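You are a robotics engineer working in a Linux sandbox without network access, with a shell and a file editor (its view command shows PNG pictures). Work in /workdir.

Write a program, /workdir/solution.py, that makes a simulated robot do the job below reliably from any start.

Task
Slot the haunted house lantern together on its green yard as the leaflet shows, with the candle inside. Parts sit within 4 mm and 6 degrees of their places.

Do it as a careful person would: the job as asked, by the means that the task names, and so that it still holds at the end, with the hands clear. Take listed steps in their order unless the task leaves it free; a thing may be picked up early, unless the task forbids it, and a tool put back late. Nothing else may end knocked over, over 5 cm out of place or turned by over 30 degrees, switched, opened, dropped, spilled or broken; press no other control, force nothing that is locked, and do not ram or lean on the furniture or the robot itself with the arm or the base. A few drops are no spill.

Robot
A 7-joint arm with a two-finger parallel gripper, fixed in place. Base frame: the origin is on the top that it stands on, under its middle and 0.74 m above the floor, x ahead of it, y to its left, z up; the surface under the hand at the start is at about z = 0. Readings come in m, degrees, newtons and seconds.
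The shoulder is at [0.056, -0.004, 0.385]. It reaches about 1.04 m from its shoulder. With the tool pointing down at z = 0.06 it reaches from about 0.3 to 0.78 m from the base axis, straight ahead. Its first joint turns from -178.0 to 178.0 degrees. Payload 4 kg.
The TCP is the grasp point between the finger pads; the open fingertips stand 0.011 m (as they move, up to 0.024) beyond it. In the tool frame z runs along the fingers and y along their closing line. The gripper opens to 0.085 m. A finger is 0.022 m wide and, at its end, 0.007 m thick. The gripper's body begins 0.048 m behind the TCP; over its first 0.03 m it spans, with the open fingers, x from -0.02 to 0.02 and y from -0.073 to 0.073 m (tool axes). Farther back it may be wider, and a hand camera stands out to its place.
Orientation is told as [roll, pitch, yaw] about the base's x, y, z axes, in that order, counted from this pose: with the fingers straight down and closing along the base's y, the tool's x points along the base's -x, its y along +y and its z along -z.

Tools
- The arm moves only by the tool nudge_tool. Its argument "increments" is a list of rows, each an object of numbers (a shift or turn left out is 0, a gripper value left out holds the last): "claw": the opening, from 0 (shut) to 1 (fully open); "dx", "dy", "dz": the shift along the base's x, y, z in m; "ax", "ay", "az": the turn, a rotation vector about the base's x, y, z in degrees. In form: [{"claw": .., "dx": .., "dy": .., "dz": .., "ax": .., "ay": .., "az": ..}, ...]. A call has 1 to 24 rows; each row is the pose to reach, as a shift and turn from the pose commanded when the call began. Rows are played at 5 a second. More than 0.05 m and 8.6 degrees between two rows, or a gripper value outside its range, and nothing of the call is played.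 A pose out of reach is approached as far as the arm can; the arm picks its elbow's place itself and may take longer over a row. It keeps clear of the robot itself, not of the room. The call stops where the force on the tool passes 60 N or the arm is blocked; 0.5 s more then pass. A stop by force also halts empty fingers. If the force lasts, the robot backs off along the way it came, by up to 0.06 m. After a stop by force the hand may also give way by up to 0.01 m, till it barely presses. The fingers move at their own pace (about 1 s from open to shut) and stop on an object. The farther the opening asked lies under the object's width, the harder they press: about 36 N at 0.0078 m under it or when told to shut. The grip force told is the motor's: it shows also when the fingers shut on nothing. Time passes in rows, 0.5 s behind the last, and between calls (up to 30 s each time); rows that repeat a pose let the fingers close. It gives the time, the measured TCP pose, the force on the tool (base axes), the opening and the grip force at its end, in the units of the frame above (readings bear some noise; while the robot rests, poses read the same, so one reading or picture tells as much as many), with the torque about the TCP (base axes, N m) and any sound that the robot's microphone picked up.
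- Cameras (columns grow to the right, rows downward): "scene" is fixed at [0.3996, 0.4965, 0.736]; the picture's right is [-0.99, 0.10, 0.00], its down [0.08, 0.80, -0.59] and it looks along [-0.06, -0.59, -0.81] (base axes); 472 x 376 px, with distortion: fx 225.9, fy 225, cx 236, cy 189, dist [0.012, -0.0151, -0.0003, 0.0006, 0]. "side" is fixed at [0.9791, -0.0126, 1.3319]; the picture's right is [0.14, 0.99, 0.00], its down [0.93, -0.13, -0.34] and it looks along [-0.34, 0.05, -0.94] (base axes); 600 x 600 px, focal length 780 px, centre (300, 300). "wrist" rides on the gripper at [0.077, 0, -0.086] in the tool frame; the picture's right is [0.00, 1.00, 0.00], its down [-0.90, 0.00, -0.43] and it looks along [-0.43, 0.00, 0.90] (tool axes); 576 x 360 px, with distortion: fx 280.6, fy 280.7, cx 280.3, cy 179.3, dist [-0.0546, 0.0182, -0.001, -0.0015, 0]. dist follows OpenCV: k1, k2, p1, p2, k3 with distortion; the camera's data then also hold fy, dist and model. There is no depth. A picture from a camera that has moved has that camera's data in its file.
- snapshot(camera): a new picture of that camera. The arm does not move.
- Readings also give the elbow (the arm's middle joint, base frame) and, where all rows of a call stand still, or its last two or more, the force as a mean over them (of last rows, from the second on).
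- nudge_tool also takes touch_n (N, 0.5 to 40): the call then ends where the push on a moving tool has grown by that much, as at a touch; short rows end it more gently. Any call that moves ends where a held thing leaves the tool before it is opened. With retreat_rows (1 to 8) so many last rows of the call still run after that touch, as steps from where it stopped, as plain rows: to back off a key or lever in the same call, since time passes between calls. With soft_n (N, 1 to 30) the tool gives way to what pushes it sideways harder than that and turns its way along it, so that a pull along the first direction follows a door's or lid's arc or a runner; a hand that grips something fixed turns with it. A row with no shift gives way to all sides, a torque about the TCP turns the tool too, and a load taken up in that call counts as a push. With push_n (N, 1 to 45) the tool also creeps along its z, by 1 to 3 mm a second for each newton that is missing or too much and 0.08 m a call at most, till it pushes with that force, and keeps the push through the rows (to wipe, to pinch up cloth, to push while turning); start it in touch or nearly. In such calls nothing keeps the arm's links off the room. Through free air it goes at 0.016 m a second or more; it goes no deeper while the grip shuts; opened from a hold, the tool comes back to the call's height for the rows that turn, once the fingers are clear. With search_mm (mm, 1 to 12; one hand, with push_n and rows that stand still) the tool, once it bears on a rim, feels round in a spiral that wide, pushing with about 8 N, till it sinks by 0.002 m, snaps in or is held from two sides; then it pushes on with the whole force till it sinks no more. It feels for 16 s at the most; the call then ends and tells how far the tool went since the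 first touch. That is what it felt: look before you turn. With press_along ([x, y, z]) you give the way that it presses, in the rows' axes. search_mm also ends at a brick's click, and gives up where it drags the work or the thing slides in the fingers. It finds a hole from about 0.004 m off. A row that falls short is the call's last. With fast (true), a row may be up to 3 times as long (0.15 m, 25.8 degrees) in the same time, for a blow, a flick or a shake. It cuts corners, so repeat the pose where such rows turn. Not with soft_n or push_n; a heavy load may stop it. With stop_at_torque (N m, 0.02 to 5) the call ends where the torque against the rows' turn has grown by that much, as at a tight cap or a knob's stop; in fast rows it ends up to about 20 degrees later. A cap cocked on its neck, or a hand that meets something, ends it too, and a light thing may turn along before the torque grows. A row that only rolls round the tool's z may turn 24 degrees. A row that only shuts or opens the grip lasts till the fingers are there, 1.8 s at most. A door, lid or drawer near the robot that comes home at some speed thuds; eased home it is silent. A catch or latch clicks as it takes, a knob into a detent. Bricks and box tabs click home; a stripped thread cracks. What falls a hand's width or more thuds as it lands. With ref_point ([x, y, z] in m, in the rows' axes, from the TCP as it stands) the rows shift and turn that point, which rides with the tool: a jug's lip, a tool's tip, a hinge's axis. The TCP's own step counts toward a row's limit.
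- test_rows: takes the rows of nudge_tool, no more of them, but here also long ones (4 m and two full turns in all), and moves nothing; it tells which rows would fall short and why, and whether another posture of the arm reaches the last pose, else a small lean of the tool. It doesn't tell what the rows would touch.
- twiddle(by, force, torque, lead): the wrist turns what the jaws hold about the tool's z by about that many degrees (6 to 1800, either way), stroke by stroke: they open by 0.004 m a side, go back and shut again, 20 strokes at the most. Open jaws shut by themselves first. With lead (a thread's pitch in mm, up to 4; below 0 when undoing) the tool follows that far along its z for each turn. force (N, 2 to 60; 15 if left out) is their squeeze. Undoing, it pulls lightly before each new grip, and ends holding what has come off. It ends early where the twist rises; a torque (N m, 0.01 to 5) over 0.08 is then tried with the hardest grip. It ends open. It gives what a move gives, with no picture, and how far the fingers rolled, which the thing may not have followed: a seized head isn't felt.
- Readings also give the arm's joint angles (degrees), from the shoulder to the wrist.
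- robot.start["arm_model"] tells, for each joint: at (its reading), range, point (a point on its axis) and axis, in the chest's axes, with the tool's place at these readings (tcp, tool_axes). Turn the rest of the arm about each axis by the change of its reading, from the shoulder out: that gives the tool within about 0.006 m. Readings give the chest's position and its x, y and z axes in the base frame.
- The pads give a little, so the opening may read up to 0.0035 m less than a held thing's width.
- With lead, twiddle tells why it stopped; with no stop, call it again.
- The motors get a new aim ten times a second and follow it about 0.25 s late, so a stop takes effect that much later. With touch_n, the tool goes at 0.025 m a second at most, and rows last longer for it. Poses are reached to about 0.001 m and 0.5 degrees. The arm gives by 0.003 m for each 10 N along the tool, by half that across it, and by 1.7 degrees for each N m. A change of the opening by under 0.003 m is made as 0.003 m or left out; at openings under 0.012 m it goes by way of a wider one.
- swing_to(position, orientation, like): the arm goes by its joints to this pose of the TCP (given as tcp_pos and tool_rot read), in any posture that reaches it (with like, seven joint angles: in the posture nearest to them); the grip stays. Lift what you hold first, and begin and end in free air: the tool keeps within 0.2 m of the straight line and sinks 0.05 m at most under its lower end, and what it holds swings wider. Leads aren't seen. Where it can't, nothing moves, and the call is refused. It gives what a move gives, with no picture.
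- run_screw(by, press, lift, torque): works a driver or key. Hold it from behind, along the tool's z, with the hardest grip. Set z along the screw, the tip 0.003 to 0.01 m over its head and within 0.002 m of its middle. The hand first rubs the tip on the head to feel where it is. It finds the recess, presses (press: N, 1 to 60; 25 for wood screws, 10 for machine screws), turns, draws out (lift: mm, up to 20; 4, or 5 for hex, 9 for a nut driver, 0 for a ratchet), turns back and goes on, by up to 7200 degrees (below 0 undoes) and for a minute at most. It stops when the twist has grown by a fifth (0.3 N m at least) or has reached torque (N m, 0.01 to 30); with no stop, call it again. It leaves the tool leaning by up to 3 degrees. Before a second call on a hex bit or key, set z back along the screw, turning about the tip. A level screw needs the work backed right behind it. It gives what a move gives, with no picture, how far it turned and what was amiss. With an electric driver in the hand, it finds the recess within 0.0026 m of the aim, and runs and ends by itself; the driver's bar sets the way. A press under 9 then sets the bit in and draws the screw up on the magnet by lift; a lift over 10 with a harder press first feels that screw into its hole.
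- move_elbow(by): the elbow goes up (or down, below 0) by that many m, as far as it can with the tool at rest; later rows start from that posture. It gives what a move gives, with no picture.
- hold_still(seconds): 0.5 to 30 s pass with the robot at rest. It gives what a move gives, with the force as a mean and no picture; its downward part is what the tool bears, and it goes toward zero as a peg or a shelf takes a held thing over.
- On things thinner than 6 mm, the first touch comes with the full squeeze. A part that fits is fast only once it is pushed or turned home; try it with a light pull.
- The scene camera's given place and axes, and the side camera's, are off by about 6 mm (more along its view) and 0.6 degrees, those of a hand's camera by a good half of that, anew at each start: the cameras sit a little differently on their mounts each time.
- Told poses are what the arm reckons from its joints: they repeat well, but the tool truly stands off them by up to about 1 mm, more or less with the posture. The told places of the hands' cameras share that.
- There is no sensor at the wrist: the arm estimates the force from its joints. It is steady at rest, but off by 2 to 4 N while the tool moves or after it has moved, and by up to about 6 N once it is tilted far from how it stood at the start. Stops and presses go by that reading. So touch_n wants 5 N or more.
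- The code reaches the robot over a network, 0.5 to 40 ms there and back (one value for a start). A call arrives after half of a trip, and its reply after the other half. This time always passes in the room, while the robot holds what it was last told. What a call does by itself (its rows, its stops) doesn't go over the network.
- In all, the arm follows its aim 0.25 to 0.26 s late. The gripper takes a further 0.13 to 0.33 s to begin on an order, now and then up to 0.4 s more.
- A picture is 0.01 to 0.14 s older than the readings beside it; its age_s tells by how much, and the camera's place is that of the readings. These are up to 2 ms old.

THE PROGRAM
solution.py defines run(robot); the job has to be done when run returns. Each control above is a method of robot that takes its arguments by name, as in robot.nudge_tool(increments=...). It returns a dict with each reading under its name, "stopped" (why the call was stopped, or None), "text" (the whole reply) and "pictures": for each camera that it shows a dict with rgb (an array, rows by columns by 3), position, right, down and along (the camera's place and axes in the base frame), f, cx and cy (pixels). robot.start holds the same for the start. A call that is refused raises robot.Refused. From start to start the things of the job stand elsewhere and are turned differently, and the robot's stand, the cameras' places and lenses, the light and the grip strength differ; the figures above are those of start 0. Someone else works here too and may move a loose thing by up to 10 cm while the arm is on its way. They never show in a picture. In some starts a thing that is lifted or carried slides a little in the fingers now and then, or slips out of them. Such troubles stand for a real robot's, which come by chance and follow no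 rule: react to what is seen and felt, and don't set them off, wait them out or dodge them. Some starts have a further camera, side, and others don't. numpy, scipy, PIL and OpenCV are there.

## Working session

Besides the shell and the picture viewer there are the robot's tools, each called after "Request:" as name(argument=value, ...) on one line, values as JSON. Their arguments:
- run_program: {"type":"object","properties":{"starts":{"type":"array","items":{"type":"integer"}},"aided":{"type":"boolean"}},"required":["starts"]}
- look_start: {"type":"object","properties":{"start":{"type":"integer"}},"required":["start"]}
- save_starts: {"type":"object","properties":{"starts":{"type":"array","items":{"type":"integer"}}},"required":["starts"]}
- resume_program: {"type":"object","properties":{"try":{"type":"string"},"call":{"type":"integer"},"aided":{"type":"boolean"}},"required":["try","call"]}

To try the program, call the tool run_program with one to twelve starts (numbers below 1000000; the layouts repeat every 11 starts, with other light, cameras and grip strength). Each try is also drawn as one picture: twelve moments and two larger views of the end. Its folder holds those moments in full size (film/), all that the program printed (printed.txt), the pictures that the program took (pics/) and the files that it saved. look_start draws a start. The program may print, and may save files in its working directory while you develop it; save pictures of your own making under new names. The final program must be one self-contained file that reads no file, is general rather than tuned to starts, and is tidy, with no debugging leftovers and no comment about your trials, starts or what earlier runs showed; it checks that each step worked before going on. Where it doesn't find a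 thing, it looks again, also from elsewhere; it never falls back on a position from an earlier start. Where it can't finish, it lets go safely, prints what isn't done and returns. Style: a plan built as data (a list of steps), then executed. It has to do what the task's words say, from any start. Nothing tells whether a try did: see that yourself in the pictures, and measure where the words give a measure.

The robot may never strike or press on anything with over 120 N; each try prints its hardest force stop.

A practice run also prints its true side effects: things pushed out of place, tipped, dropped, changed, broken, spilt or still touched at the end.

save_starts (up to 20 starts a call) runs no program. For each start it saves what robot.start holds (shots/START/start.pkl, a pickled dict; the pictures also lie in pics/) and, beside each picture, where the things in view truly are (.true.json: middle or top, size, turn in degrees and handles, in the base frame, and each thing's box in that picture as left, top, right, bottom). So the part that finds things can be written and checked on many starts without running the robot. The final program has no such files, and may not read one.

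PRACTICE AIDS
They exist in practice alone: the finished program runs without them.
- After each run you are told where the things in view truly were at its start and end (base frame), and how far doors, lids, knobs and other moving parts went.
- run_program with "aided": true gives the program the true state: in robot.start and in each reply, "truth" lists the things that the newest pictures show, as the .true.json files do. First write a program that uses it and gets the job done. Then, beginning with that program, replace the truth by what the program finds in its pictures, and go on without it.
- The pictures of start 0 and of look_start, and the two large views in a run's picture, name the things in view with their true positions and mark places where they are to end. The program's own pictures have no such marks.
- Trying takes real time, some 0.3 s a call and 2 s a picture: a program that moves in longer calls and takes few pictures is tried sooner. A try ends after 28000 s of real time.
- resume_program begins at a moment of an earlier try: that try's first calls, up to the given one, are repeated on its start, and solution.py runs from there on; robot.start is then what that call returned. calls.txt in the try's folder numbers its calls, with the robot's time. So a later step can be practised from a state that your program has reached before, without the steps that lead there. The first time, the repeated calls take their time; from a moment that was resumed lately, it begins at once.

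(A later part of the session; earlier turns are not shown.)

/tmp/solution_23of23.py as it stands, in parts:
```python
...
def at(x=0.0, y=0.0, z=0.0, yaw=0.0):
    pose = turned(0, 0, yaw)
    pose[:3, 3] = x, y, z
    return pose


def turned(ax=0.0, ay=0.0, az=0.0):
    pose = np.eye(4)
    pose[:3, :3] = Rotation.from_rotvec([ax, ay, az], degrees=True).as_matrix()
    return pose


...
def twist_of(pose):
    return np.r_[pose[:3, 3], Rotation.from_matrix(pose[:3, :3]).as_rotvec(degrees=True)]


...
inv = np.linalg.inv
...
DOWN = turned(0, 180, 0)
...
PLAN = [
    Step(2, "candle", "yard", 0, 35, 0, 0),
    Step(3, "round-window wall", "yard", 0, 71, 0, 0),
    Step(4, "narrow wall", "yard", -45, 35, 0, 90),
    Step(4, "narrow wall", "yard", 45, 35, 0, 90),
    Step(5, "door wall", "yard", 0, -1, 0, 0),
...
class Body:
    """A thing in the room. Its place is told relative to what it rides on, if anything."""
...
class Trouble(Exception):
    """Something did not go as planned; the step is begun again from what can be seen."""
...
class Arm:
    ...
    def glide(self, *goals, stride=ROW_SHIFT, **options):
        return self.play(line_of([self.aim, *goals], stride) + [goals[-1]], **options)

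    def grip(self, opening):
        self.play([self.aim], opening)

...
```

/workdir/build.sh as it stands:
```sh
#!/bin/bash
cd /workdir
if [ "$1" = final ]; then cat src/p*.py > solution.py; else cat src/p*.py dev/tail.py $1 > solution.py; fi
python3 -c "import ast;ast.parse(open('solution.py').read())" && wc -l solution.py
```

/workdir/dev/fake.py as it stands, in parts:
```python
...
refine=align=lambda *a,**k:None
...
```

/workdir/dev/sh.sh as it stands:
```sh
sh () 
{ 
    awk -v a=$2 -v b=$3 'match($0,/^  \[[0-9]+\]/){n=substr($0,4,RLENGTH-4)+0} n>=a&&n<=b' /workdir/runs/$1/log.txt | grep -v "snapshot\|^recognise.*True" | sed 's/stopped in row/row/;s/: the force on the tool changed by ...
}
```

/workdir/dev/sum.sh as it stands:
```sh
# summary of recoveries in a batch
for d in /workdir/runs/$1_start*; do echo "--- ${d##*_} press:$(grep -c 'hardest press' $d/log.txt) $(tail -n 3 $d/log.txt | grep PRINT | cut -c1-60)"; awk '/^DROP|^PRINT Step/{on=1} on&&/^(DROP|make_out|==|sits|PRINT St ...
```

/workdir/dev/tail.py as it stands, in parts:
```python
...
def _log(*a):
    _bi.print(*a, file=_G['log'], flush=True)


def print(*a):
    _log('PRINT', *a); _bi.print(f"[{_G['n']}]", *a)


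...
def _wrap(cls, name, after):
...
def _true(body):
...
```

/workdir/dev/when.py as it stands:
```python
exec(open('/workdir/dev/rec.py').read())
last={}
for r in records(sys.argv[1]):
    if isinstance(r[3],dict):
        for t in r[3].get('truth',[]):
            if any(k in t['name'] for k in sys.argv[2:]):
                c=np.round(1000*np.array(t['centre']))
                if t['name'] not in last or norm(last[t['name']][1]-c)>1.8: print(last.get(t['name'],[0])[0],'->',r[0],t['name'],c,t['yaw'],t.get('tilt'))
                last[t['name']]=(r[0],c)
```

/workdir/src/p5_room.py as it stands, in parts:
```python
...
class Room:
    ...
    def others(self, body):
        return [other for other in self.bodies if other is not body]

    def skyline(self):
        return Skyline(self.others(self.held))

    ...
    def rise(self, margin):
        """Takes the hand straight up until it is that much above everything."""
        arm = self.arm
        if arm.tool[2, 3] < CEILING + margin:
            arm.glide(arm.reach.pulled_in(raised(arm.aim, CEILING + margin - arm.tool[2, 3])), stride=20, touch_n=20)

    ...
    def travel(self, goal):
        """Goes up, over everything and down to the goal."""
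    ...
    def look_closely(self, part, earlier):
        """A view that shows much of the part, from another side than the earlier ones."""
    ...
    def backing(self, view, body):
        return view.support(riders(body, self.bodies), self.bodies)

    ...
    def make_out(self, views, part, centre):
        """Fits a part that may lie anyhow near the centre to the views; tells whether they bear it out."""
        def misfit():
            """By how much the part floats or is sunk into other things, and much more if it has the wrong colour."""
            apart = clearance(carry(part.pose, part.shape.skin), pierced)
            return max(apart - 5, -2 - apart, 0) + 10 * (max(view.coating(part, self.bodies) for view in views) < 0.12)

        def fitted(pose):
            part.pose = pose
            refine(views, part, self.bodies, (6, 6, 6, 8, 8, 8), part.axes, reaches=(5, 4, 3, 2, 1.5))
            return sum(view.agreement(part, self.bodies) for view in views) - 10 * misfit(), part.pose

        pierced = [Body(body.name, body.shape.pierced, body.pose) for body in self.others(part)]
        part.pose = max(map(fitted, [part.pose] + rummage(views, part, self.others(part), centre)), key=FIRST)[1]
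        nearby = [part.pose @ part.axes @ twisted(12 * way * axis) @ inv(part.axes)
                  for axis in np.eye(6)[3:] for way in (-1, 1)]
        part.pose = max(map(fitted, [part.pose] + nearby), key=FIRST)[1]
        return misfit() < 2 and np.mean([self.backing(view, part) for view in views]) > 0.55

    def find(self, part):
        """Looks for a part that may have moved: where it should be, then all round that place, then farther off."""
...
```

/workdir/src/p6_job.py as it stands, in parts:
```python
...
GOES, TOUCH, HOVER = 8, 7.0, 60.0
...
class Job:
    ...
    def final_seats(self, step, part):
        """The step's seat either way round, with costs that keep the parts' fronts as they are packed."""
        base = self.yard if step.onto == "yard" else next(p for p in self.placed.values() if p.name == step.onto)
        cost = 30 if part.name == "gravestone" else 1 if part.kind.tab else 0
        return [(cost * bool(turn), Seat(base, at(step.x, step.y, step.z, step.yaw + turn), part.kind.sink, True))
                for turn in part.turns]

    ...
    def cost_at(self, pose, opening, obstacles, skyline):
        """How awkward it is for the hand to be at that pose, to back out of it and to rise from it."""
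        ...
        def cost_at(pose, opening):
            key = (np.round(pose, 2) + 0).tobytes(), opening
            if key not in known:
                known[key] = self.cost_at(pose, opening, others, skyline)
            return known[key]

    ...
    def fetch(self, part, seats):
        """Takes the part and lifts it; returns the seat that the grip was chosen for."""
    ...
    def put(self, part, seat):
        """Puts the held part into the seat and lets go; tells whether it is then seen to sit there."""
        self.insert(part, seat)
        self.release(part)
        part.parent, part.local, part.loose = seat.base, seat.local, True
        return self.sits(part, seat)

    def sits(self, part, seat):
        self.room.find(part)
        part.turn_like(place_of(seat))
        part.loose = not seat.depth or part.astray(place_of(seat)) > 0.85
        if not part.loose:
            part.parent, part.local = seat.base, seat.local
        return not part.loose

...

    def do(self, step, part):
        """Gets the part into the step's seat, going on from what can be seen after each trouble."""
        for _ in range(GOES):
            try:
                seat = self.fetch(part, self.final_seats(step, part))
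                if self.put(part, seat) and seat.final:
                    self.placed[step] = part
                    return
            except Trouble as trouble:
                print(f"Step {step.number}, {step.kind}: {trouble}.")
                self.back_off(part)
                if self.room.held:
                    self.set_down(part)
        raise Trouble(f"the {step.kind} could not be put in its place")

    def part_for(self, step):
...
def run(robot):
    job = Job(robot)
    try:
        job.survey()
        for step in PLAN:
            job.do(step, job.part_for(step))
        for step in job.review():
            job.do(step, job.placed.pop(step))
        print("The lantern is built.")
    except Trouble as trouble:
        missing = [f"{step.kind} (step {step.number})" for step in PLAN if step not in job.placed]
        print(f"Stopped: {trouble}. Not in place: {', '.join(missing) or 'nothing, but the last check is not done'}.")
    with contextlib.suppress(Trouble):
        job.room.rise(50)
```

```bash
cd /workdir; source dev/sh.sh; (cd dev; python3 when.py 022_start15 roof round-window | tail -8); grep -n "^press bat\|^measure bat\|^measure roof\|^recognise roof\|^held bat\|^== bat" runs/022_start15/log.txt | cut -c1-150 | tail -22; grep "^make_out grave" runs/022_start260447/log.txt | awk '{print}' | grep "TRUE-est \[ *-\?[0-2]\.[0-9]* \+-\?[0-2]\." | sed 's/.*\] \[/[/;s/cpu.*//' | cut -c1-100
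```

```text
290 -> 291 rooftop bat [424. 121.  57.] 91.0 6
291 -> 292 rooftop bat [424. 122.  51.] 91.0 4
293 -> 294 rooftop bat [424. 123.  50.] 92.0 1
319 -> 320 rooftop bat [424. 124.  73.] 92.0 0
320 -> 321 rooftop bat [326. 316. 228.] 86.0 0
322 -> 323 rooftop bat [322. 319. 222.] 86.0 0
324 -> 325 rooftop bat [322. 319. 212.] 85.0 0
325 -> 326 rooftop bat [323. 319. 194.] 85.0 0
422:held bat SLID [-24.4   0.4  10.2   0.   12.    0. ] TRUE-est [16.  -0.5  2.2] yaw 0.7 tilt 16/0
427:press bat -3.2
434:held bat  [-22.3   0.3   8.9   0.   15.1  -0. ] TRUE-est [18.9 -0.6  1.7] yaw 0.8 tilt 10/0
438:held bat  [-22.3   0.3   8.9   0.   15.1  -0. ] TRUE-est [18.9 -0.7  2.3] yaw 0.7 tilt 10/0
442:press bat 11.7
446:held bat  [-22.3   0.3   8.9   0.   15.1  -0. ] TRUE-est [20.6 -0.5  3.6] yaw 0.7 tilt 6/0
452:press bat 6.8
465:measure bat False [ 54.7 -32.    0.    0.    0.    0. ] back=0.04 TRUE-est [21.5  0.1 15.1] yaw 0.9 tilt 0/0
480:== bat grip [  0.  -0.  35.   0.  -0. 180.] w=6.0 seat roof [ 0.  0. 72. -0.] final=True cpu=2.0
493:held bat  [-0.1  0.   0.1 -0.   0.3  0. ] TRUE-est [0.7 0.4 1.2] yaw -0.4 tilt 0/0
497:held bat  [-0.1  0.   0.1 -0.   0.3  0. ] TRUE-est [0.4 0.  1.1] yaw 0.1 tilt 0/0
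501:press bat -0.3
507:measure bat True [-0.55  0.36 70.86  0.38  0.03  0.19] back=0.66 TRUE-est [ 0.3 -1.7  1.5] yaw -0.5 tilt 0/0
736:measure roof True [ 4.42 40.45 85.3   0.3  -0.12 -1.  ] back=0.65 TRUE-est [-0.3  0.  -0.1] yaw 0.5 tilt 0/0
742:measure bat True [-1.15  0.34 70.52 -0.02  0.12  0.16] back=0.67 TRUE-est [ 0.3 -1.6  1.4] yaw -0.4 tilt 0/0
753:measure roof True [ 3.51 40.37 83.83  0.13 -0.14 -0.85] back=0.70 TRUE-est [ 0.1 -0.2  1.4] yaw 0.5 tilt 0/0
762:measure roof True [ 3.55 40.45 84.08  0.08 -0.17 -0.86] back=0.69 TRUE-est [0.1 0.1 1.2] yaw 0.5 tilt 0/0
771:measure roof True [ 3.52 40.44 84.09  0.05 -0.17 -0.88] back=0.70 TRUE-est [-0.   0.1  1.2] yaw 0.5 tilt 0/0
780:measure roof True [ 3.54 40.45 83.85  0.04 -0.17 -0.88] back=0.70 TRUE-est [ 0.2 -0.3  1.4] yaw 0.6 tilt 0/0
789:measure roof True [ 3.53 40.45 84.06  0.07 -0.16 -0.87] back=0.72 TRUE-est [ 0.2 -0.3  1.2] yaw 0.5 tilt 0/0
798:measure roof True [ 3.52 40.41 83.83  0.13 -0.12 -0.87] back=0.70 TRUE-est [ 0.3 -0.3  1.4] yaw 0.6 tilt 0/0
807:measure roof True [ 3.54 40.38 84.06  0.14 -0.12 -0.84] back=0.71 TRUE-est [ 0.2 -0.4  1.2] yaw 0.5 tilt 0/0
[0.34 0.46 0.55] TRUE-est [-0.2 -0.1 -1.6] yaw 0.7 tilt 0/179 
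[0.29 0.68 0.59] TRUE-est [-0.1 -0.2 -1.3] yaw 0.6 tilt 0/1 
[0.41 0.44 0.58] TRUE-est [ 0.3  0.3 -1.3] yaw 2.2 tilt 0/1 
```

```bash
cd /workdir; source dev/sh.sh; (cd dev; python3 when.py 022_start15 "tower roof" round-window | tail -6); grep -n "^measure roof\|^sits roof\|^press roof\|^held roof\|^== roof" runs/022_start15/log.txt | cut -c1-140 | head -9; sh 022_start15 198 203 150 | head -14
```

```text
183 -> 184 tower roof [326. 315. 166.] 87.0 0
185 -> 186 tower roof [327. 315. 159.] 87.0 0
187 -> 188 tower roof [326. 315. 150.] 87.0 0
188 -> 189 tower roof [326. 317. 139.] 87.0 0
221 -> 222 round-window wall [289. 318.  57.] 86.0 3
221 -> 222 tower roof [322. 319. 139.] 86.0 0
242:== roof grip [  0.  -0.  64.   0.  -0. 180.] w=28 seat yard [ 0. 35. 85. -0.] final=True cpu=2.6
272:== roof grip [  0.  -0.  64.   0.  -0. 180.] w=28 seat yard [ 0. 35. 85. -0.] final=True cpu=2.3
282:held roof  [ 0.5  0.   0.1 -0.  -0.   0. ] TRUE-est [-0.1  0.2  0.8] yaw 0.7 tilt 0/0
286:held roof  [ 0.5  0.   0.1 -0.  -0.   0. ] TRUE-est [-0.4 -0.2  0.7] yaw 0.6 tilt 0/0
290:press roof 2.2
296:measure roof True [ 0.26 34.49 84.28  0.18 -0.22  0.72] back=0.75 TRUE-est [0.4 0.1 1. ] yaw 0.1 tilt 0/0
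298:sits roof True
736:measure roof True [ 4.42 40.45 85.3   0.3  -0.12 -1.  ] back=0.65 TRUE-est [-0.3  0.  -0.1] yaw 0.5 tilt 0/0
738:sits roof False
sight bat True back=0.55 TRUE-est [-0.2 0.1 0.1] yaw -0.2 tilt 0/0
 [199] nudge 14 {'touch_n': 9} t=465 p=[423.8 102.2 54.9] r=[-0.2, -0.1, -89.1] w=33.7 q=[ -1 51 -24 119 56 22 23] 
 [200] nudge 1 t=467 p=[423.8 102.2 54.9] r=[-0.2, -0.1, -89.1] w=5.9 q=[ -1 51 -24 119 56 22 23] 
 [201] nudge 5 t=468 p=[424.3 102.3 78. ] r=[-0.1, 0.0, -89.0] w=5.9 q=[ -4 48 -28 119 52 26 26] 
 [202] nudge 12 t=471 p=[356.8 248.4 230.8] r=[0.1, -0.3, -92.3] w=26.0 q=[ 8 32 -46 111 30 49 18] 
 [203] nudge 2 t=472 p=[357. 248.3 230.3] r=[0.0, -0.2, -92.3] w=26.0 q=[ 8 32 -46 111 30 49 18] 
```

```bash
cd /workdir; source dev/sh.sh; sh 022_start15 215 224 175 | cut -c1-175; grep "^make_out bat" runs/022_start15/log.txt | cut -c1-120
```

```text
make_out bat True [373. 259.5 31.9 54.2 51.7 -81.2] [0.25 0.68 0.77] TRUE-est [-0.1 -0.3 0.8] yaw -0.9 tilt 68/68 
find bat [373.04 259.51 31.91 50.99 -53.43 75.65] TRUE-est [0.1 0.3 0.8] yaw -0.9 tilt 68/68 
== bat grip [10. 0. 39. 0. 48. 0.] w=6.0 seat parts board [ 54.7 -32. 0. -0. ] final=False 
 [216] nudge 1 t=526 p=[442.5 189.7 290.5] r=[-0.1, -19.7, 147.6] w=34.1 q=[ 3 33 -20 89 -5 71 -51] 
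 [217] nudge 12 t=529 p=[370.9 207. 128.7] r=[0.5, -19.5, 86.5] w=34.1 q=[ 2 39 -22 129 -32 8 -81] 
 [218] nudge 5 {'touch_n': 12} t=531 p=[370.7 206.8 112.9] r=[0.5, -19.5, 86.6] w=34.1 q=[ 1 42 -24 130 -32 5 -80] 
 [219] nudge 14 {'touch_n': 9} t=534 p=[371.8 227.3 56.7] r=[0.3, -19.9, 86.7] w=34.1 q=[ 1 54 -28 128 -32 -6 -78] 
 [220] nudge 1 t=536 p=[371.4 227.5 56.6] r=[0.3, -19.9, 86.7] w=5.9 q=[ 1 54 -28 128 -32 -6 -78] 
 [221] nudge 5 t=537 p=[371.3 227.4 79.9] r=[0.2, -19.9, 86.8] w=5.9 q=[ 2 49 -26 128 -33 -2 -79] 
 [222] nudge 20 t=542 p=[423.3 112.5 92.3] r=[0.4, 47.9, 91.4] w=5.9 q=[ 69 69 42 96 -3 56 -124] 
 [223] nudge 1 t=543 p=[423.3 112.4 92.1] r=[0.5, 47.9, 91.4] w=5.9 q=[ 69 69 42 96 -3 56 -124] 
held bat [0.4 0. 0. 0. 0.2 0. ] TRUE-est [-3.7 -0.6 -1.1] yaw -0.0 tilt 4/0
make_out bat True [373.  259.5  31.9  54.2  51.7 -81.2] [0.25 0.68 0.77] TRUE-est [-0.1 -0.3  0.8] yaw -0.9 tilt 68/68 c
make_out bat True [423.8 124.   34.3  -0.   -0.1 -88.2] [0.66 0.72 0.48] TRUE-est [0.  0.2 0.7] yaw 0.2 tilt 0/0 cpu=52.
```

```bash
cd /workdir; python3 - <<'EOF'
def sub(p,a,b):
    s=open(p).read(); assert s.count(a)==1,(p,a,s.count(a)); open(p,'w').write(s.replace(a,b))
sub('src/p5_room.py','''        """Fits a part that may lie anyhow near the centre to the views; tells whether they bear it out."""''',
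'''        """Fits a part that may lie anyhow near the centre to the views; tells whether they bear it out.

        Where they leave a doubt, two close looks decide.
        """''')
sub('src/p5_room.py','''        pierced = [Body(body.name''','''        def borne(views):
            return np.mean([self.backing(view, part) for view in views]) * (misfit() < 2)

        pierced = [Body(body.name''')
sub('src/p5_room.py','''        return misfit() < 2 and np.mean([self.backing(view, part) for view in views]) > 0.55
''','''        if not 0.38 < borne(views) < 0.55:
            return borne(views) >= 0.55
        close = []
        for _ in range(2):
            close.append(self.look_closely(part, close))
        refine(views + close, part, self.bodies, (3, 3, 3, 4, 4, 4), part.axes)
        return borne(close) > 0.6
''')
sub('src/p6_job.py','''    def do(self, step, part):
        """Gets the part into the step's seat, going on from what can be seen after each trouble."""
        for _ in range(GOES):
            try:
                seat = self.fetch(part, self.final_seats(step, part))
                if self.put(part, seat) and seat.final:
                    self.placed[step] = part
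                    return
''','''    def move(self, step, part, aside=False):
        """Gets the part into the step's seat, or aside into a spare one; after a trouble it goes on by what is seen."""
        for _ in range(GOES):
            try:
                seat = self.fetch(part, [] if aside else self.final_seats(step, part))
                if self.put(part, seat) and (seat.final or aside):
                    return
''')
sub('src/p6_job.py','''        raise Trouble(f"the {step.kind} could not be put in its place")
''','''        raise Trouble(f"the {step.kind} could not be put {'aside' if aside else 'in its place'}")

    def do(self, step, part):
        self.move(step, part)
        self.placed[step] = part

    def redo(self, step):
        """Does the step again; what stands on its part is put aside meanwhile."""
        part = self.placed.pop(step)
        on_top = [(later, self.placed.pop(later)) for later, other in list(self.placed.items()) if other.parent is part]
        for later, other in on_top:
            self.move(later, other, aside=True)
        for again in [(step, part)] + on_top:
            self.do(*again)
''')
sub('src/p6_job.py','''            job.do(step, job.placed.pop(step))''','''            job.redo(step)''')
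EOF
awk 'length>120{print FILENAME": "FNR}' src/*.py
cat > dev/shove.py <<'EOF'


# test hook: shoves the roof aside by its chimney before the review
_review = Job.review
def _shoved(self):
    roof = next(p for p in self.parts if p.name == 'roof'); arm = self.arm
    pose = roof.pose @ at(0, -45, 62, 90) @ turned(0, 0, 0) @ DOWN
    pose = min((roof.pose @ at(0, -38, 68, yaw) @ DOWN for yaw in (-90, 90)), key=lambda p: self.cost_at(p, 0, self.room.others(roof), self.room.skyline()))
    arm.grip(0); self.room.travel(pose)
    arm.glide(roof.pose @ at(0, 19, 0) @ inv(roof.pose) @ pose, stride=2, touch_n=6); arm.glide(pose); self.room.rise(0)
    _log('SHOVED')
    return _review(self)
Job.review = _shoved
_wrap(Room, 'make_out', lambda s, o, t, V, p, c: _log(f"make_out {p.name} {o} {twist_of(p.pose).round(1)} {np.round([s.backing(v, p) for v in V], 2)} {_true(p)} cpu={t}"))
EOF
./build.sh dev/shove.py; cd dev; export OMP_NUM_THREADS=1 OPENBLAS_NUM_THREADS=1; cat > /tmp/fr.py <<'EOF'
exec(open('/workdir/dev/fake.py').read())
print(); job.redo(PLAN[5]); print([s.kind for s in job.placed][-3:])
EOF
python3 /tmp/fr.py 4 | tail -1 | cut -c1-300
```

```text
1841 solution.py
bat lean 0 [ 55. -32.   0.] 1.8s; roof lean 0 turn 0 3.4s; bat lean 0 turn 0 2.0s; ['fence', 'roof', 'bat']
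```

Request:
run_program(starts=[15,27], aided=true)

```text
start 15: the program ran to its end; ended at 902 s after 395 calls; force stops 0; side effects: none; picture: runs/023_start15/film.png
truly, at the start (base frame, m): lantern yard middle [0.362, 0.313, 0.011], turned 86.0 degrees; round-window wall middle [0.296, 0.1, 0.055], turned 91.0 degrees; narrow wall middle [0.299, -0.015, 0.055], turned 91.0 degrees; narrow wall middle [0.383, 0.666, 0.055], turned 91.0 degrees; door wall middle [0.36, 0.101, 0.055], turned 91.0 degrees; rooftop bat middle [0.424, 0.102, 0.035], turned 91.0 degrees; bare tree middle [0.317, 0.665, 0.069], turned 91.0 degrees; gravestone middle [0.448, 0.666, 0.036], turned 91.0 degrees; gravestone middle [0.427, -0.013, 0.036], turned 91.0 degrees; picket fence middle [0.363, -0.014, 0.034], turned 91.0 degrees; picket fence middle [0.488, 0.104, 0.034], turned 91.0 degrees; battery candle middle [0.49, 0.552, 0.05], turned 91.0 degrees; tower roof middle [0.355, 0.555, 0.06], turned 91.0 degrees; lantern leaflet middle [0.09, 0.364, 0.133], turned 96.0 degrees; lantern fittings board middle [0.415, 0.606, 0.01], turned 91.0 degrees
truly, at the end (base frame, m): lantern yard middle [0.362, 0.313, 0.011], turned 86.0 degrees; round-window wall middle [0.291, 0.318, 0.057], turned 86.0 degrees; narrow wall middle [0.324, 0.271, 0.057], turned 176.0 degrees; narrow wall middle [0.33, 0.36, 0.057], turned 176.0 degrees; door wall middle [0.363, 0.313, 0.057], turned 86.0 degrees; rooftop bat middle [0.327, 0.316, 0.194], turned 86.0 degrees; bare tree middle [0.328, 0.407, 0.071], turned -94.0 degrees; gravestone middle [0.371, 0.225, 0.038], turned 86.0 degrees; gravestone middle [0.305, 0.223, 0.038], turned 86.0 degrees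; picket fence middle [0.444, 0.378, 0.036], turned 86.0 degrees; picket fence middle [0.435, 0.238, 0.036], turned 86.0 degrees; battery candle middle [0.327, 0.316, 0.036], turned 86.0 degrees; tower roof middle [0.327, 0.316, 0.139], turned 86.0 degrees; lantern leaflet middle [0.09, 0.364, 0.133], turned 96.0 degrees; lantern parts board middle [0.394, 0.047, 0.01], turned 91.0 degrees; lantern fittings board middle [0.415, 0.606, 0.01], turned 91.0 degrees
[394] The lantern is built.

start 27: the program ran to its end; ended at 617 s after 271 calls; force stops 0; side effects: none; picture: runs/023_start27/film.png
truly, at the start (base frame, m): lantern yard middle [0.523, 0.014, 0.011], turned 45.0 degrees; round-window wall middle [0.315, -0.085, 0.055], turned 43.0 degrees; narrow wall middle [0.231, -0.163, 0.055], turned 43.0 degrees; narrow wall middle [0.733, 0.268, 0.055], turned 50.0 degrees; door wall middle [0.359, -0.132, 0.055], turned 43.0 degrees; rooftop bat middle [0.402, -0.179, 0.035], turned 43.0 degrees; bare tree middle [0.683, 0.311, 0.069], turned 50.0 degrees; gravestone middle [0.783, 0.227, 0.036], turned 50.0 degrees; gravestone middle [0.318, -0.257, 0.036], turned 43.0 degrees; picket fence middle [0.275, -0.21, 0.034], turned 43.0 degrees; picket fence middle [0.446, -0.226, 0.034], turned 43.0 degrees; battery candle middle [0.741, 0.113, 0.05], turned 50.0 degrees; tower roof middle [0.64, 0.203, 0.06], turned 50.0 degrees; lantern parts board middle [0.341, -0.193, 0.01], turned 43.0 degrees
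truly, at the end (base frame, m): lantern yard middle [0.523, 0.014, 0.011], turned 45.0 degrees; round-window wall middle [0.472, 0.066, 0.057], turned 45.0 degrees; narrow wall middle [0.467, 0.007, 0.057], turned 135.0 degrees; narrow wall middle [0.53, 0.071, 0.057], turned 135.0 degrees; door wall middle [0.524, 0.013, 0.057], turned 45.0 degrees; rooftop bat middle [0.495, 0.043, 0.194], turned 45.0 degrees; bare tree middle [0.56, 0.108, 0.071], turned -135.0 degrees; gravestone middle [0.472, -0.058, 0.038], turned 45.0 degrees; gravestone middle [0.422, -0.017, 0.038], turned 45.0 degrees; picket fence middle [0.628, 0.009, 0.036], turned 45.0 degrees; picket fence middle [0.529, -0.09, 0.036], turned 45.0 degrees; battery candle middle [0.499, 0.039, 0.036], turned 45.0 degrees; tower roof middle [0.495, 0.043, 0.139], turned 45.0 degrees; lantern leaflet middle [0.277, 0.22, 0.133], turned 39.0 degrees; lantern fittings board middle [0.719, 0.203, 0.01], turned 50.0 degrees; lantern parts board middle [0.341, -0.193, 0.01], turned 43.0 degrees
[270] The lantern is built.
```

```bash
cd /workdir; ./build.sh final; for d in runs/023_*; do sed -n '/^SHOVED/,$p' $d/log.txt | grep "^==\|^sits\|^review\|PRINT\|^measure\|^press" | cut -c1-120; echo; done
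```

```text
1695 solution.py
measure roof False [ 0. 35. 85.  0.  0.  0.] back=0.04 TRUE-est [ 0.7  4.9 -0.1] yaw -0.2 tilt 0/0
sits roof False
measure bat True [ 0.51  0.75 70.48  0.38 -0.3   0.21] back=0.71 TRUE-est [ 0.1 -0.7  1.3] yaw -0.0 tilt 0/1
sits bat True
measure round-window wall True [-0.81 70.94 -0.9  -2.7   0.62  0.34] back=0.77 TRUE-est [ 0.5 -0.   0.9] yaw -0.4 tilt 3
sits round-window wall True
review [Step(number=6, kind='roof', onto='yard', x=0, y=35, z=85.0, yaw=0)]
== bat grip [  0.  -0.  35.   0.  -0. 180.] w=6.0 seat parts board [ 54.7 -32.    0.   -0. ] final=False cpu=1.5
press bat 0.2
measure bat True [ 54.49 -31.39  -1.61   0.19   0.04   0.24] back=0.69 TRUE-est [ 0.2 -0.9  1.6] yaw -0.4 tilt 0/0
sits bat True
== roof grip [  0.  -0.  64.   0.  -0. 180.] w=28 seat yard [ 0. 35. 85. -0.] final=True cpu=3.5
== roof held [ -2.   0.  69.  -1.   0. 180.] w=28 seat fittings board [-45.   75.    8.   -4.1] final=False cpu=0.1
press roof -0.3
press roof 0.0
measure roof True [ 0.11 34.98 83.82  0.17 -0.13  0.05] back=0.75 TRUE-est [ 0.2 -0.2  1.1] yaw -0.1 tilt 0/0
sits roof True
== bat grip [  0.  -0.  35.   0.  -0. 180.] w=6.0 seat roof [ 0.  0. 72. -0.] final=True cpu=2.2
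press bat -0.2
measure bat True [ 0.15  0.52 70.27  0.49  0.22  0.28] back=0.64 TRUE-est [ 0.3 -0.5  1.7] yaw -0.6 tilt 0/1
sits bat True
PRINT The lantern is built.

measure roof True [ 0.27 34.89 84.43  0.21 -0.03  0.28] back=0.72 TRUE-est [0.  1.3 0.3] yaw -0.1 tilt 0/0
sits roof True
review []
PRINT The lantern is built.
```

```bash
cd /workdir; sed -n '/^SHOVED/,$p' runs/023_start27/log.txt | grep "^recognise" | cut -c1-130; python3 - <<'EOF'
def sub(p,a,b):
    s=open(p).read(); assert s.count(a)==1,(p,a,s.count(a)); open(p,'w').write(s.replace(a,b))
sub('src/p6_job.py','''        part.parent, part.local, part.loose = seat.base, seat.local, True
''','''        part.parent, part.local = seat.base, seat.local
''')
sub('src/p6_job.py','''    def sits(self, part, seat):
        self.room.find(part)
''','''    def sits(self, part, seat):
        part.loose = True     # so that it has no say in where its base is seen
        self.room.find(part)
''')
EOF
./build.sh dev/shove.py
```

```text
recognise yard True [524.3  12.9  22.3  45. ] back=0.64 TRUE-est [-0.1  1.7 -0.3] yaw 0.0 tilt 0/0 cpu=0.8
recognise yard True [524.5  13.6  22.3  44.9] back=0.53 TRUE-est [-0.8  1.3 -0.3] yaw 0.1 tilt 0/0 cpu=5.3
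recognise yard True [520.2  17.2  22.3  44.8] back=0.52 TRUE-est [-0.3 -4.2 -0.3] yaw 0.2 tilt 0/0 cpu=5.5
1842 solution.py
```

Request:
run_program(starts=[27,32], aided=true)

```text
start 27: the program ran to its end; ended at 935 s after 386 calls; force stops 0; side effects: none; picture: runs/024_start27/film.png
truly, at the start (base frame, m): lantern yard middle [0.523, 0.014, 0.011], turned 45.0 degrees; round-window wall middle [0.315, -0.085, 0.055], turned 43.0 degrees; narrow wall middle [0.231, -0.163, 0.055], turned 43.0 degrees; narrow wall middle [0.733, 0.268, 0.055], turned 50.0 degrees; door wall middle [0.359, -0.132, 0.055], turned 43.0 degrees; rooftop bat middle [0.402, -0.179, 0.035], turned 43.0 degrees; bare tree middle [0.683, 0.311, 0.069], turned 50.0 degrees; gravestone middle [0.783, 0.227, 0.036], turned 50.0 degrees; gravestone middle [0.318, -0.257, 0.036], turned 43.0 degrees; picket fence middle [0.275, -0.21, 0.034], turned 43.0 degrees; picket fence middle [0.446, -0.226, 0.034], turned 43.0 degrees; battery candle middle [0.741, 0.113, 0.05], turned 50.0 degrees; tower roof middle [0.64, 0.203, 0.06], turned 50.0 degrees; lantern parts board middle [0.341, -0.193, 0.01], turned 43.0 degrees
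truly, at the end (base frame, m): lantern yard middle [0.523, 0.014, 0.011], turned 45.0 degrees; round-window wall middle [0.473, 0.064, 0.057], turned 45.0 degrees; narrow wall middle [0.467, 0.007, 0.057], turned 135.0 degrees; narrow wall middle [0.53, 0.071, 0.057], turned 135.0 degrees; door wall middle [0.524, 0.013, 0.057], turned 45.0 degrees; rooftop bat middle [0.499, 0.039, 0.194], turned 45.0 degrees; bare tree middle [0.56, 0.108, 0.071], turned -135.0 degrees; gravestone middle [0.472, -0.059, 0.038], turned 45.0 degrees; gravestone middle [0.422, -0.017, 0.038], turned 45.0 degrees; picket fence middle [0.628, 0.009, 0.036], turned 45.0 degrees; picket fence middle [0.529, -0.09, 0.036], turned 45.0 degrees; battery candle middle [0.499, 0.039, 0.036], turned 45.0 degrees; tower roof middle [0.5, 0.039, 0.139], turned 45.0 degrees; lantern leaflet middle [0.277, 0.22, 0.133], turned 39.0 degrees; lantern fittings board middle [0.719, 0.203, 0.01], turned 50.0 degrees; lantern parts board middle [0.342, -0.194, 0.01], turned 43.0 degrees
[385] The lantern is built.

start 32: the program ran to its end; ended at 780 s after 345 calls; force stops 0; side effects: none; picture: runs/024_start32/film.png
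truly, at the start (base frame, m): lantern yard middle [0.441, 0.019, 0.011], turned 44.0 degrees; round-window wall middle [0.261, -0.126, 0.055], turned 49.0 degrees; narrow wall middle [0.185, -0.212, 0.055], turned 49.0 degrees; narrow wall middle [0.716, 0.252, 0.055], turned 57.0 degrees; door wall middle [0.309, -0.168, 0.055], turned 49.0 degrees; rooftop bat middle [0.357, -0.21, 0.035], turned 49.0 degrees; bare tree middle [0.661, 0.288, 0.069], turned 57.0 degrees; gravestone middle [0.771, 0.217, 0.036], turned 57.0 degrees; gravestone middle [0.281, -0.297, 0.036], turned 49.0 degrees; picket fence middle [0.233, -0.254, 0.034], turned 49.0 degrees; picket fence middle [0.405, -0.252, 0.034], turned 49.0 degrees; battery candle middle [0.742, 0.098, 0.05], turned 57.0 degrees; tower roof middle [0.631, 0.176, 0.06], turned 57.0 degrees; lantern parts board middle [0.298, -0.23, 0.01], turned 49.0 degrees
truly, at the end (base frame, m): lantern yard middle [0.441, 0.019, 0.011], turned 44.0 degrees; round-window wall middle [0.392, 0.07, 0.057], turned 44.0 degrees; narrow wall middle [0.384, 0.013, 0.057], turned 134.0 degrees; narrow wall middle [0.449, 0.075, 0.057], turned 134.0 degrees; door wall middle [0.441, 0.018, 0.057], turned 44.0 degrees; rooftop bat middle [0.417, 0.044, 0.194], turned 44.0 degrees; bare tree middle [0.48, 0.111, 0.071], turned -136.0 degrees; gravestone middle [0.388, -0.053, 0.038], turned 44.0 degrees; gravestone middle [0.338, -0.01, 0.038], turned 44.0 degrees; picket fence middle [0.545, 0.011, 0.036], turned 44.0 degrees; picket fence middle [0.444, -0.086, 0.036], turned 44.0 degrees; battery candle middle [0.417, 0.044, 0.036], turned 44.0 degrees; tower roof middle [0.417, 0.044, 0.139], turned 44.0 degrees; lantern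 leaflet middle [0.283, 0.251, 0.133], turned 33.0 degrees; lantern parts board middle [0.298, -0.23, 0.01], turned 49.0 degrees
[344] The lantern is built.
```

```bash
cd /workdir; ./build.sh final; for d in runs/024_*; do sed -n '/^SHOVED/,$p' $d/log.txt | grep "^sits\|^review\|PRINT\|^measure roof" | cut -c1-110; echo; done
```

```text
1696 solution.py
measure roof False [ 0. 35. 85.  0.  0.  0.] back=0.10 TRUE-est [ 2.2  6.7 -0.7] yaw -0.2 tilt 0/0
sits roof False
sits bat True
review [Step(number=6, kind='roof', onto='yard', x=0, y=35, z=85.0, yaw=0)]
sits bat True
measure roof True [ 0.13 34.74 84.72 -0.11 -0.06  0.25] back=0.72 TRUE-est [ 0.3  1.5 -0.4] yaw -0.5 tilt 0/0
sits roof True
sits bat True
PRINT The lantern is built.

measure roof False [ 0. 35. 85.  0.  0.  0.] back=0.05 TRUE-est [ 0.4  5.5 -0.1] yaw 0.3 tilt 0/0
sits roof False
sits bat True
sits round-window wall True
review [Step(number=6, kind='roof', onto='yard', x=0, y=35, z=85.0, yaw=0)]
sits bat True
measure roof True [ 0.08 34.49 84.38  0.11 -0.05  0.34] back=0.77 TRUE-est [0.2 0.1 0.5] yaw -0.1 tilt 0/0
sits roof True
sits bat True
PRINT The lantern is built.
```

```bash
cd /workdir; ./build.sh dev/slip.py
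```

```text
1858 solution.py
```

Request:
run_program(starts=[260447,1003,18,23], aided=true)

```text
start 260447: the program ran to its end; ended at 1071 s after 410 calls; force stops 0; side effects: none; picture: runs/025_start260447/film.png
truly, at the start (base frame, m): lantern yard middle [0.488, 0.067, 0.011], turned 46.0 degrees; round-window wall middle [0.273, -0.036, 0.055], turned 44.0 degrees; narrow wall middle [0.19, -0.115, 0.055], turned 44.0 degrees; narrow wall middle [0.709, 0.315, 0.055], turned 45.0 degrees; door wall middle [0.317, -0.082, 0.055], turned 44.0 degrees; rooftop bat middle [0.361, -0.128, 0.035], turned 44.0 degrees; bare tree middle [0.662, 0.361, 0.069], turned 45.0 degrees; gravestone middle [0.755, 0.269, 0.036], turned 45.0 degrees; gravestone middle [0.278, -0.208, 0.036], turned 44.0 degrees; picket fence middle [0.234, -0.162, 0.034], turned 44.0 degrees; picket fence middle [0.405, -0.174, 0.034], turned 44.0 degrees; battery candle middle [0.702, 0.159, 0.05], turned 45.0 degrees; tower roof middle [0.61, 0.258, 0.06], turned 45.0 degrees; lantern fittings board middle [0.689, 0.251, 0.01], turned 45.0 degrees; lantern parts board middle [0.3, -0.143, 0.01], turned 44.0 degrees; lantern leaflet middle [0.256, 0.297, 0.133], turned 56.0 degrees
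truly, at the end (base frame, m): lantern yard middle [0.488, 0.067, 0.011], turned 46.0 degrees; round-window wall middle [0.437, 0.116, 0.057], turned 46.0 degrees; narrow wall middle [0.431, 0.058, 0.057], turned -44.0 degrees; narrow wall middle [0.494, 0.123, 0.057], turned 136.0 degrees; door wall middle [0.489, 0.066, 0.057], turned 46.0 degrees; rooftop bat middle [0.463, 0.09, 0.194], turned 47.0 degrees; bare tree middle [0.523, 0.161, 0.071], turned -134.0 degrees; gravestone middle [0.438, -0.007, 0.038], turned 46.0 degrees; gravestone middle [0.387, 0.034, 0.038], turned 46.0 degrees; picket fence middle [0.593, 0.063, 0.036], turned 46.0 degrees; picket fence middle [0.496, -0.038, 0.036], turned 46.0 degrees; battery candle middle [0.464, 0.091, 0.036], turned 57.0 degrees; tower roof middle [0.463, 0.09, 0.139], turned 47.0 degrees; lantern parts board middle [0.3, -0.143, 0.01], turned 44.0 degrees; lantern leaflet middle [0.256, 0.297, 0.133], turned 56.0 degrees
[42] Step 2, candle: the arm fell short of where it was sent.
[159] Step 6, roof: the arm fell short of where it was sent.
[294] Step 10, fence: the arm fell short of where it was sent.
[309] Step 10, fence: the part did not come out.
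[345] Step 10, fence: the part did not come out.
[409] The lantern is built.

start 1003: the program ran to its end; ended at 815 s after 331 calls; force stops 0; side effects: none; picture: runs/025_start1003/film.png
truly, at the start (base frame, m): lantern yard middle [0.41, 0.33, 0.011], turned 90.0 degrees; round-window wall middle [0.334, 0.12, 0.055], turned 89.0 degrees; narrow wall middle [0.331, 0.005, 0.055], turned 89.0 degrees; narrow wall middle [0.383, 0.664, 0.055], turned 83.0 degrees; door wall middle [0.398, 0.118, 0.055], turned 89.0 degrees; rooftop bat middle [0.462, 0.117, 0.035], turned 89.0 degrees; bare tree middle [0.318, 0.672, 0.069], turned 83.0 degrees; gravestone middle [0.448, 0.657, 0.036], turned 83.0 degrees; gravestone middle [0.459, 0.002, 0.036], turned 89.0 degrees; picket fence middle [0.395, 0.003, 0.034], turned 89.0 degrees; picket fence middle [0.526, 0.115, 0.034], turned 89.0 degrees; battery candle middle [0.474, 0.538, 0.05], turned 83.0 degrees; tower roof middle [0.341, 0.558, 0.06], turned 83.0 degrees; lantern parts board middle [0.429, 0.063, 0.01], turned 89.0 degrees
truly, at the end (base frame, m): lantern yard middle [0.41, 0.33, 0.011], turned 90.0 degrees; round-window wall middle [0.339, 0.33, 0.057], turned 90.0 degrees; narrow wall middle [0.375, 0.285, 0.057], turned 180.0 degrees; narrow wall middle [0.375, 0.375, 0.057], turned 180.0 degrees; door wall middle [0.411, 0.33, 0.057], turned 90.0 degrees; rooftop bat middle [0.376, 0.33, 0.194], turned 90.0 degrees; bare tree middle [0.37, 0.422, 0.071], turned -90.0 degrees; gravestone middle [0.425, 0.242, 0.038], turned 90.0 degrees; gravestone middle [0.36, 0.236, 0.038], turned 90.0 degrees; picket fence middle [0.488, 0.4, 0.036], turned 90.0 degrees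; picket fence middle [0.488, 0.26, 0.036], turned 90.0 degrees; battery candle middle [0.375, 0.33, 0.036], turned 90.0 degrees; tower roof middle [0.376, 0.331, 0.139], turned 91.0 degrees; lantern parts board middle [0.429, 0.063, 0.01], turned 89.0 degrees; lantern leaflet middle [0.083, 0.383, 0.133], turned 104.0 degrees
[129] Step 5, door wall: the arm fell short of where it was sent.
[165] Step 6, roof: the arm fell short of where it was sent.
[203] Step 7, bat: the arm fell short of where it was sent.
[330] The lantern is built.

start 18: the program ran to its end; ended at 864 s after 350 calls; force stops 0; side effects: none; picture: runs/025_start18/film.png
truly, at the start (base frame, m): lantern yard middle [0.494, 0.014, 0.011], turned 49.0 degrees; round-window wall middle [0.297, -0.091, 0.055], turned 46.0 degrees; narrow wall middle [0.217, -0.174, 0.055], turned 46.0 degrees; narrow wall middle [0.742, 0.276, 0.055], turned 48.0 degrees; door wall middle [0.343, -0.136, 0.055], turned 46.0 degrees; rooftop bat middle [0.389, -0.18, 0.035], turned 46.0 degrees; bare tree middle [0.693, 0.321, 0.069], turned 48.0 degrees; gravestone middle [0.791, 0.233, 0.036], turned 48.0 degrees; gravestone middle [0.309, -0.263, 0.036], turned 46.0 degrees; picket fence middle [0.263, -0.219, 0.034], turned 46.0 degrees; picket fence middle [0.435, -0.225, 0.034], turned 46.0 degrees; battery candle middle [0.743, 0.121, 0.05], turned 48.0 degrees; tower roof middle [0.646, 0.215, 0.06], turned 48.0 degrees; lantern parts board middle [0.329, -0.198, 0.01], turned 46.0 degrees
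truly, at the end (base frame, m): lantern yard middle [0.494, 0.014, 0.011], turned 49.0 degrees; round-window wall middle [0.441, 0.061, 0.057], turned 49.0 degrees; narrow wall middle [0.438, 0.003, 0.057], turned 138.0 degrees; narrow wall middle [0.497, 0.071, 0.057], turned 139.0 degrees; door wall middle [0.495, 0.013, 0.057], turned 48.0 degrees; rooftop bat middle [0.468, 0.037, 0.194], turned 49.0 degrees; bare tree middle [0.525, 0.11, 0.071], turned 49.0 degrees; gravestone middle [0.447, -0.062, 0.038], turned 48.0 degrees; gravestone middle [0.394, -0.023, 0.038], turned 48.0 degrees; picket fence middle [0.599, 0.015, 0.036], turned 49.0 degrees; picket fence middle [0.506, -0.09, 0.036], turned 49.0 degrees; battery candle middle [0.468, 0.037, 0.036], turned 49.0 degrees; tower roof middle [0.468, 0.037, 0.139], turned 49.0 degrees; lantern leaflet middle [0.284, 0.226, 0.133], turned 33.0 degrees; lantern fittings board middle [0.725, 0.212, 0.01], turned 48.0 degrees; lantern parts board middle [0.329, -0.198, 0.01], turned 46.0 degrees
[43] Step 2, candle: the arm fell short of where it was sent.
[80] Step 3, round-window wall: the arm fell short of where it was sent.
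[214] Step 8, tree: the arm fell short of where it was sent.
[349] The lantern is built.

start 23: the program ran to its end; ended at 1100 s after 450 calls; force stops 0; side effects: none; picture: runs/025_start23/film.png
truly, at the start (base frame, m): lantern yard middle [0.523, 0.014, 0.011], turned 45.0 degrees; round-window wall middle [0.309, -0.076, 0.055], turned 48.0 degrees; narrow wall middle [0.232, -0.162, 0.055], turned 48.0 degrees; narrow wall middle [0.738, 0.269, 0.055], turned 39.0 degrees; door wall middle [0.356, -0.119, 0.055], turned 48.0 degrees; rooftop bat middle [0.404, -0.161, 0.035], turned 48.0 degrees; bare tree middle [0.696, 0.32, 0.069], turned 39.0 degrees; gravestone middle [0.779, 0.218, 0.036], turned 39.0 degrees; gravestone middle [0.327, -0.247, 0.036], turned 48.0 degrees; picket fence middle [0.28, -0.204, 0.034], turned 48.0 degrees; picket fence middle [0.452, -0.204, 0.034], turned 48.0 degrees; battery candle middle [0.716, 0.114, 0.05], turned 39.0 degrees; tower roof middle [0.634, 0.222, 0.06], turned 39.0 degrees; lantern parts board middle [0.344, -0.181, 0.01], turned 48.0 degrees; lantern fittings board middle [0.711, 0.207, 0.01], turned 39.0 degrees; lantern leaflet middle [0.289, 0.238, 0.133], turned 35.0 degrees
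truly, at the end (base frame, m): lantern yard middle [0.523, 0.014, 0.011], turned 45.0 degrees; round-window wall middle [0.473, 0.064, 0.057], turned 45.0 degrees; narrow wall middle [0.467, 0.007, 0.057], turned 135.0 degrees; narrow wall middle [0.531, 0.071, 0.057], turned 135.0 degrees; door wall middle [0.524, 0.014, 0.057], turned 45.0 degrees; rooftop bat middle [0.499, 0.039, 0.194], turned 45.0 degrees; bare tree middle [0.56, 0.108, 0.071], turned -135.0 degrees; gravestone middle [0.472, -0.059, 0.038], turned 45.0 degrees; gravestone middle [0.422, -0.017, 0.038], turned -135.0 degrees; picket fence middle [0.628, 0.009, 0.036], turned 45.0 degrees; picket fence middle [0.529, -0.09, 0.036], turned 45.0 degrees; battery candle middle [0.499, 0.039, 0.036], turned 46.0 degrees; tower roof middle [0.499, 0.039, 0.139], turned 45.0 degrees; lantern parts board middle [0.344, -0.181, 0.01], turned 48.0 degrees; lantern leaflet middle [0.289, 0.238, 0.133], turned 35.0 degrees
[132] Step 5, door wall: the arm fell short of where it was sent.
[209] Step 8, tree: the arm fell short of where it was sent.
[232] Step 8, tree: no grip was found that the hand has room for.
[316] Step 9, gravestone: the arm fell short of where it was sent.
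[449] The lantern is built.
```

```bash
cd /workdir; ./build.sh final; bash dev/sum.sh 025 | cut -c1-420; grep -c Traceback runs/025_*/log.txt
```

```text
1696 solution.py
--- start1003 press:0 PRINT The lantern is built.

   door wall 3 11;True [1. 0.86 0.89]  [ 0.1 -0.2 -0.7] tilt 2/2 ;grip w=6.0 seat yard True ;sits True;
   roof 5 12;True [0.71 0.73 0.76]  [ 0. -0.5 0.2] tilt 2/2 ;grip w=28 seat yard True ;sits True;
   bat 2 16;True [0.56 0.75 0.67]  [0.2 0.9 0.1] tilt 0/0 ;grip w=6.0 seat roof True ;sits True;

--- start18 press:0 PRINT The lantern is built.

   candle 2 12;True [0.87 0.86 0.87]  [ 0.3 -0.1 -0.1] tilt 0/0 ;grip w=36 seat yard True ;sits True;
   round-window wall 3 9;True [0.39 0.86 0.95]  [0.4 0.4 0.5] tilt 25/25 ;grip w=6.0 seat yard True ;sits True;
   tree 14 34;True [0.65 0.73 0.79]  [0.1 0.6 0.7] tilt 89/89 ;grip w=16 seat fittings board False ;sits True;grip w=6.0 seat yard True ;sits True;

--- start23 press:0 PRINT The lantern is built.

   door wall 6 11;True [0.85 0.84 0.9 ]  [-0.3 -0.7 0. ] tilt 92/92 ;grip w=6.0 seat yard True ;sits True;
   tree 3 33;held w=6.0 seat fittings board False ;True [0.77 0.73 0.74]  [-0.2 0.4 0.5] tilt 105/106 ;PRINT Step 8, tree: no grip was found that the hand has room for.;True [0.87 0.92 0.85]  [-0.4 -0.9 0.5] tilt 90/90 ;grip w=58 seat fittings board False ;sits False;grip w=58 seat fittings board False ;sits True;grip w=6.0 seat yard True ;sits True;
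   gravestone 7 11;True [0.96 0.8 0.7 ]  [ 0.6 -0.4 -0.3] tilt 90/90 ;grip w=34 seat fittings board False ;sits False;grip w=34 seat parts board False ;sits True;grip w=6.0 seat yard True ;sits True;

--- start260447 press:0 PRINT The lantern is built.

   candle 7 11;True [0.69 0.69 0.73]  [-0.7 0.3 -0.2] tilt 0/0 ;grip w=36 seat yard True ;sits True;
   roof 1 12;True [0.74 0.54 0.58]  [-0.6 -1. 0.6] tilt 0/0 ;grip w=28 seat yard True ;sits True;
   fence 1 8;True [0.68 0.82 0.84]  [-0. -0.2 -0.4] tilt 90/90 ;grip w=78 seat parts board False ;PRINT Step 10, fence: the part did not come out.;True [0.78 0.68 0.7 ]  [ 0.9 0.4 -0.8] tilt 90/89 ;grip w=78 seat parts board False ;sits False;grip w=78 seat yard True ;PRINT Step 10, fence: the part did not come out.;True [0.69 0.71 0.65]  [-0.6 -0.1 -0.8] tilt 90/90 ;grip w=78 seat yard True ;sits True;

runs/025_start1003/log.txt:0
runs/025_start18/log.txt:0
runs/025_start23/log.txt:0
runs/025_start260447/log.txt:0
```

```bash
cd /workdir; ./build.sh dev/slip.py; sed -i 's/if not 0.38 < borne(views) < 0.55:/if not 0.38 < borne(views) < 1.1:/' solution.py; grep -c "borne(views) < 1.1" solution.py
```

```text
1858 solution.py
1
```

Request:
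run_program(starts=[20], aided=true)

```text
start 20: the program ran to its end; ended at 1299 s after 445 calls; force stops 0; side effects: none; picture: runs/026_start20/film.png
truly, at the start (base frame, m): lantern yard middle [0.527, 0.037, 0.011], turned 44.0 degrees; round-window wall middle [0.302, -0.079, 0.055], turned 48.0 degrees; narrow wall middle [0.226, -0.165, 0.055], turned 48.0 degrees; narrow wall middle [0.745, 0.279, 0.055], turned 45.0 degrees; door wall middle [0.35, -0.122, 0.055], turned 48.0 degrees; rooftop bat middle [0.398, -0.164, 0.035], turned 48.0 degrees; bare tree middle [0.698, 0.326, 0.069], turned 45.0 degrees; gravestone middle [0.79, 0.233, 0.036], turned 45.0 degrees; gravestone middle [0.322, -0.25, 0.036], turned 48.0 degrees; picket fence middle [0.274, -0.208, 0.034], turned 48.0 degrees; picket fence middle [0.446, -0.207, 0.034], turned 48.0 degrees; battery candle middle [0.737, 0.124, 0.05], turned 45.0 degrees; tower roof middle [0.646, 0.223, 0.06], turned 45.0 degrees; lantern leaflet middle [0.285, 0.23, 0.133], turned 54.0 degrees; lantern fittings board middle [0.724, 0.216, 0.01], turned 45.0 degrees
truly, at the end (base frame, m): lantern yard middle [0.527, 0.037, 0.011], turned 44.0 degrees; round-window wall middle [0.478, 0.087, 0.057], turned 44.0 degrees; narrow wall middle [0.471, 0.03, 0.057], turned 134.0 degrees; narrow wall middle [0.535, 0.093, 0.057], turned -46.0 degrees; door wall middle [0.528, 0.036, 0.057], turned 44.0 degrees; rooftop bat middle [0.504, 0.062, 0.194], turned 44.0 degrees; bare tree middle [0.565, 0.129, 0.071], turned -136.0 degrees; gravestone middle [0.475, -0.036, 0.038], turned 44.0 degrees; gravestone middle [0.425, 0.007, 0.038], turned 44.0 degrees; picket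 fence middle [0.632, 0.03, 0.036], turned 44.0 degrees; picket fence middle [0.532, -0.068, 0.036], turned 44.0 degrees; battery candle middle [0.503, 0.061, 0.036], turned 45.0 degrees; tower roof middle [0.504, 0.062, 0.139], turned 44.0 degrees; lantern leaflet middle [0.285, 0.23, 0.133], turned 54.0 degrees; lantern parts board middle [0.338, -0.184, 0.01], turned 48.0 degrees
[40] Step 2, candle: the arm fell short of where it was sent.
[121] Step 4, narrow wall: the arm fell short of where it was sent.
[161] Step 4, narrow wall: no grip was found that the hand has room for.
[183] Step 4, narrow wall: the part is not in the fingers.
[368] Step 9, gravestone: the arm fell short of where it was sent.
[444] The lantern is built.
```

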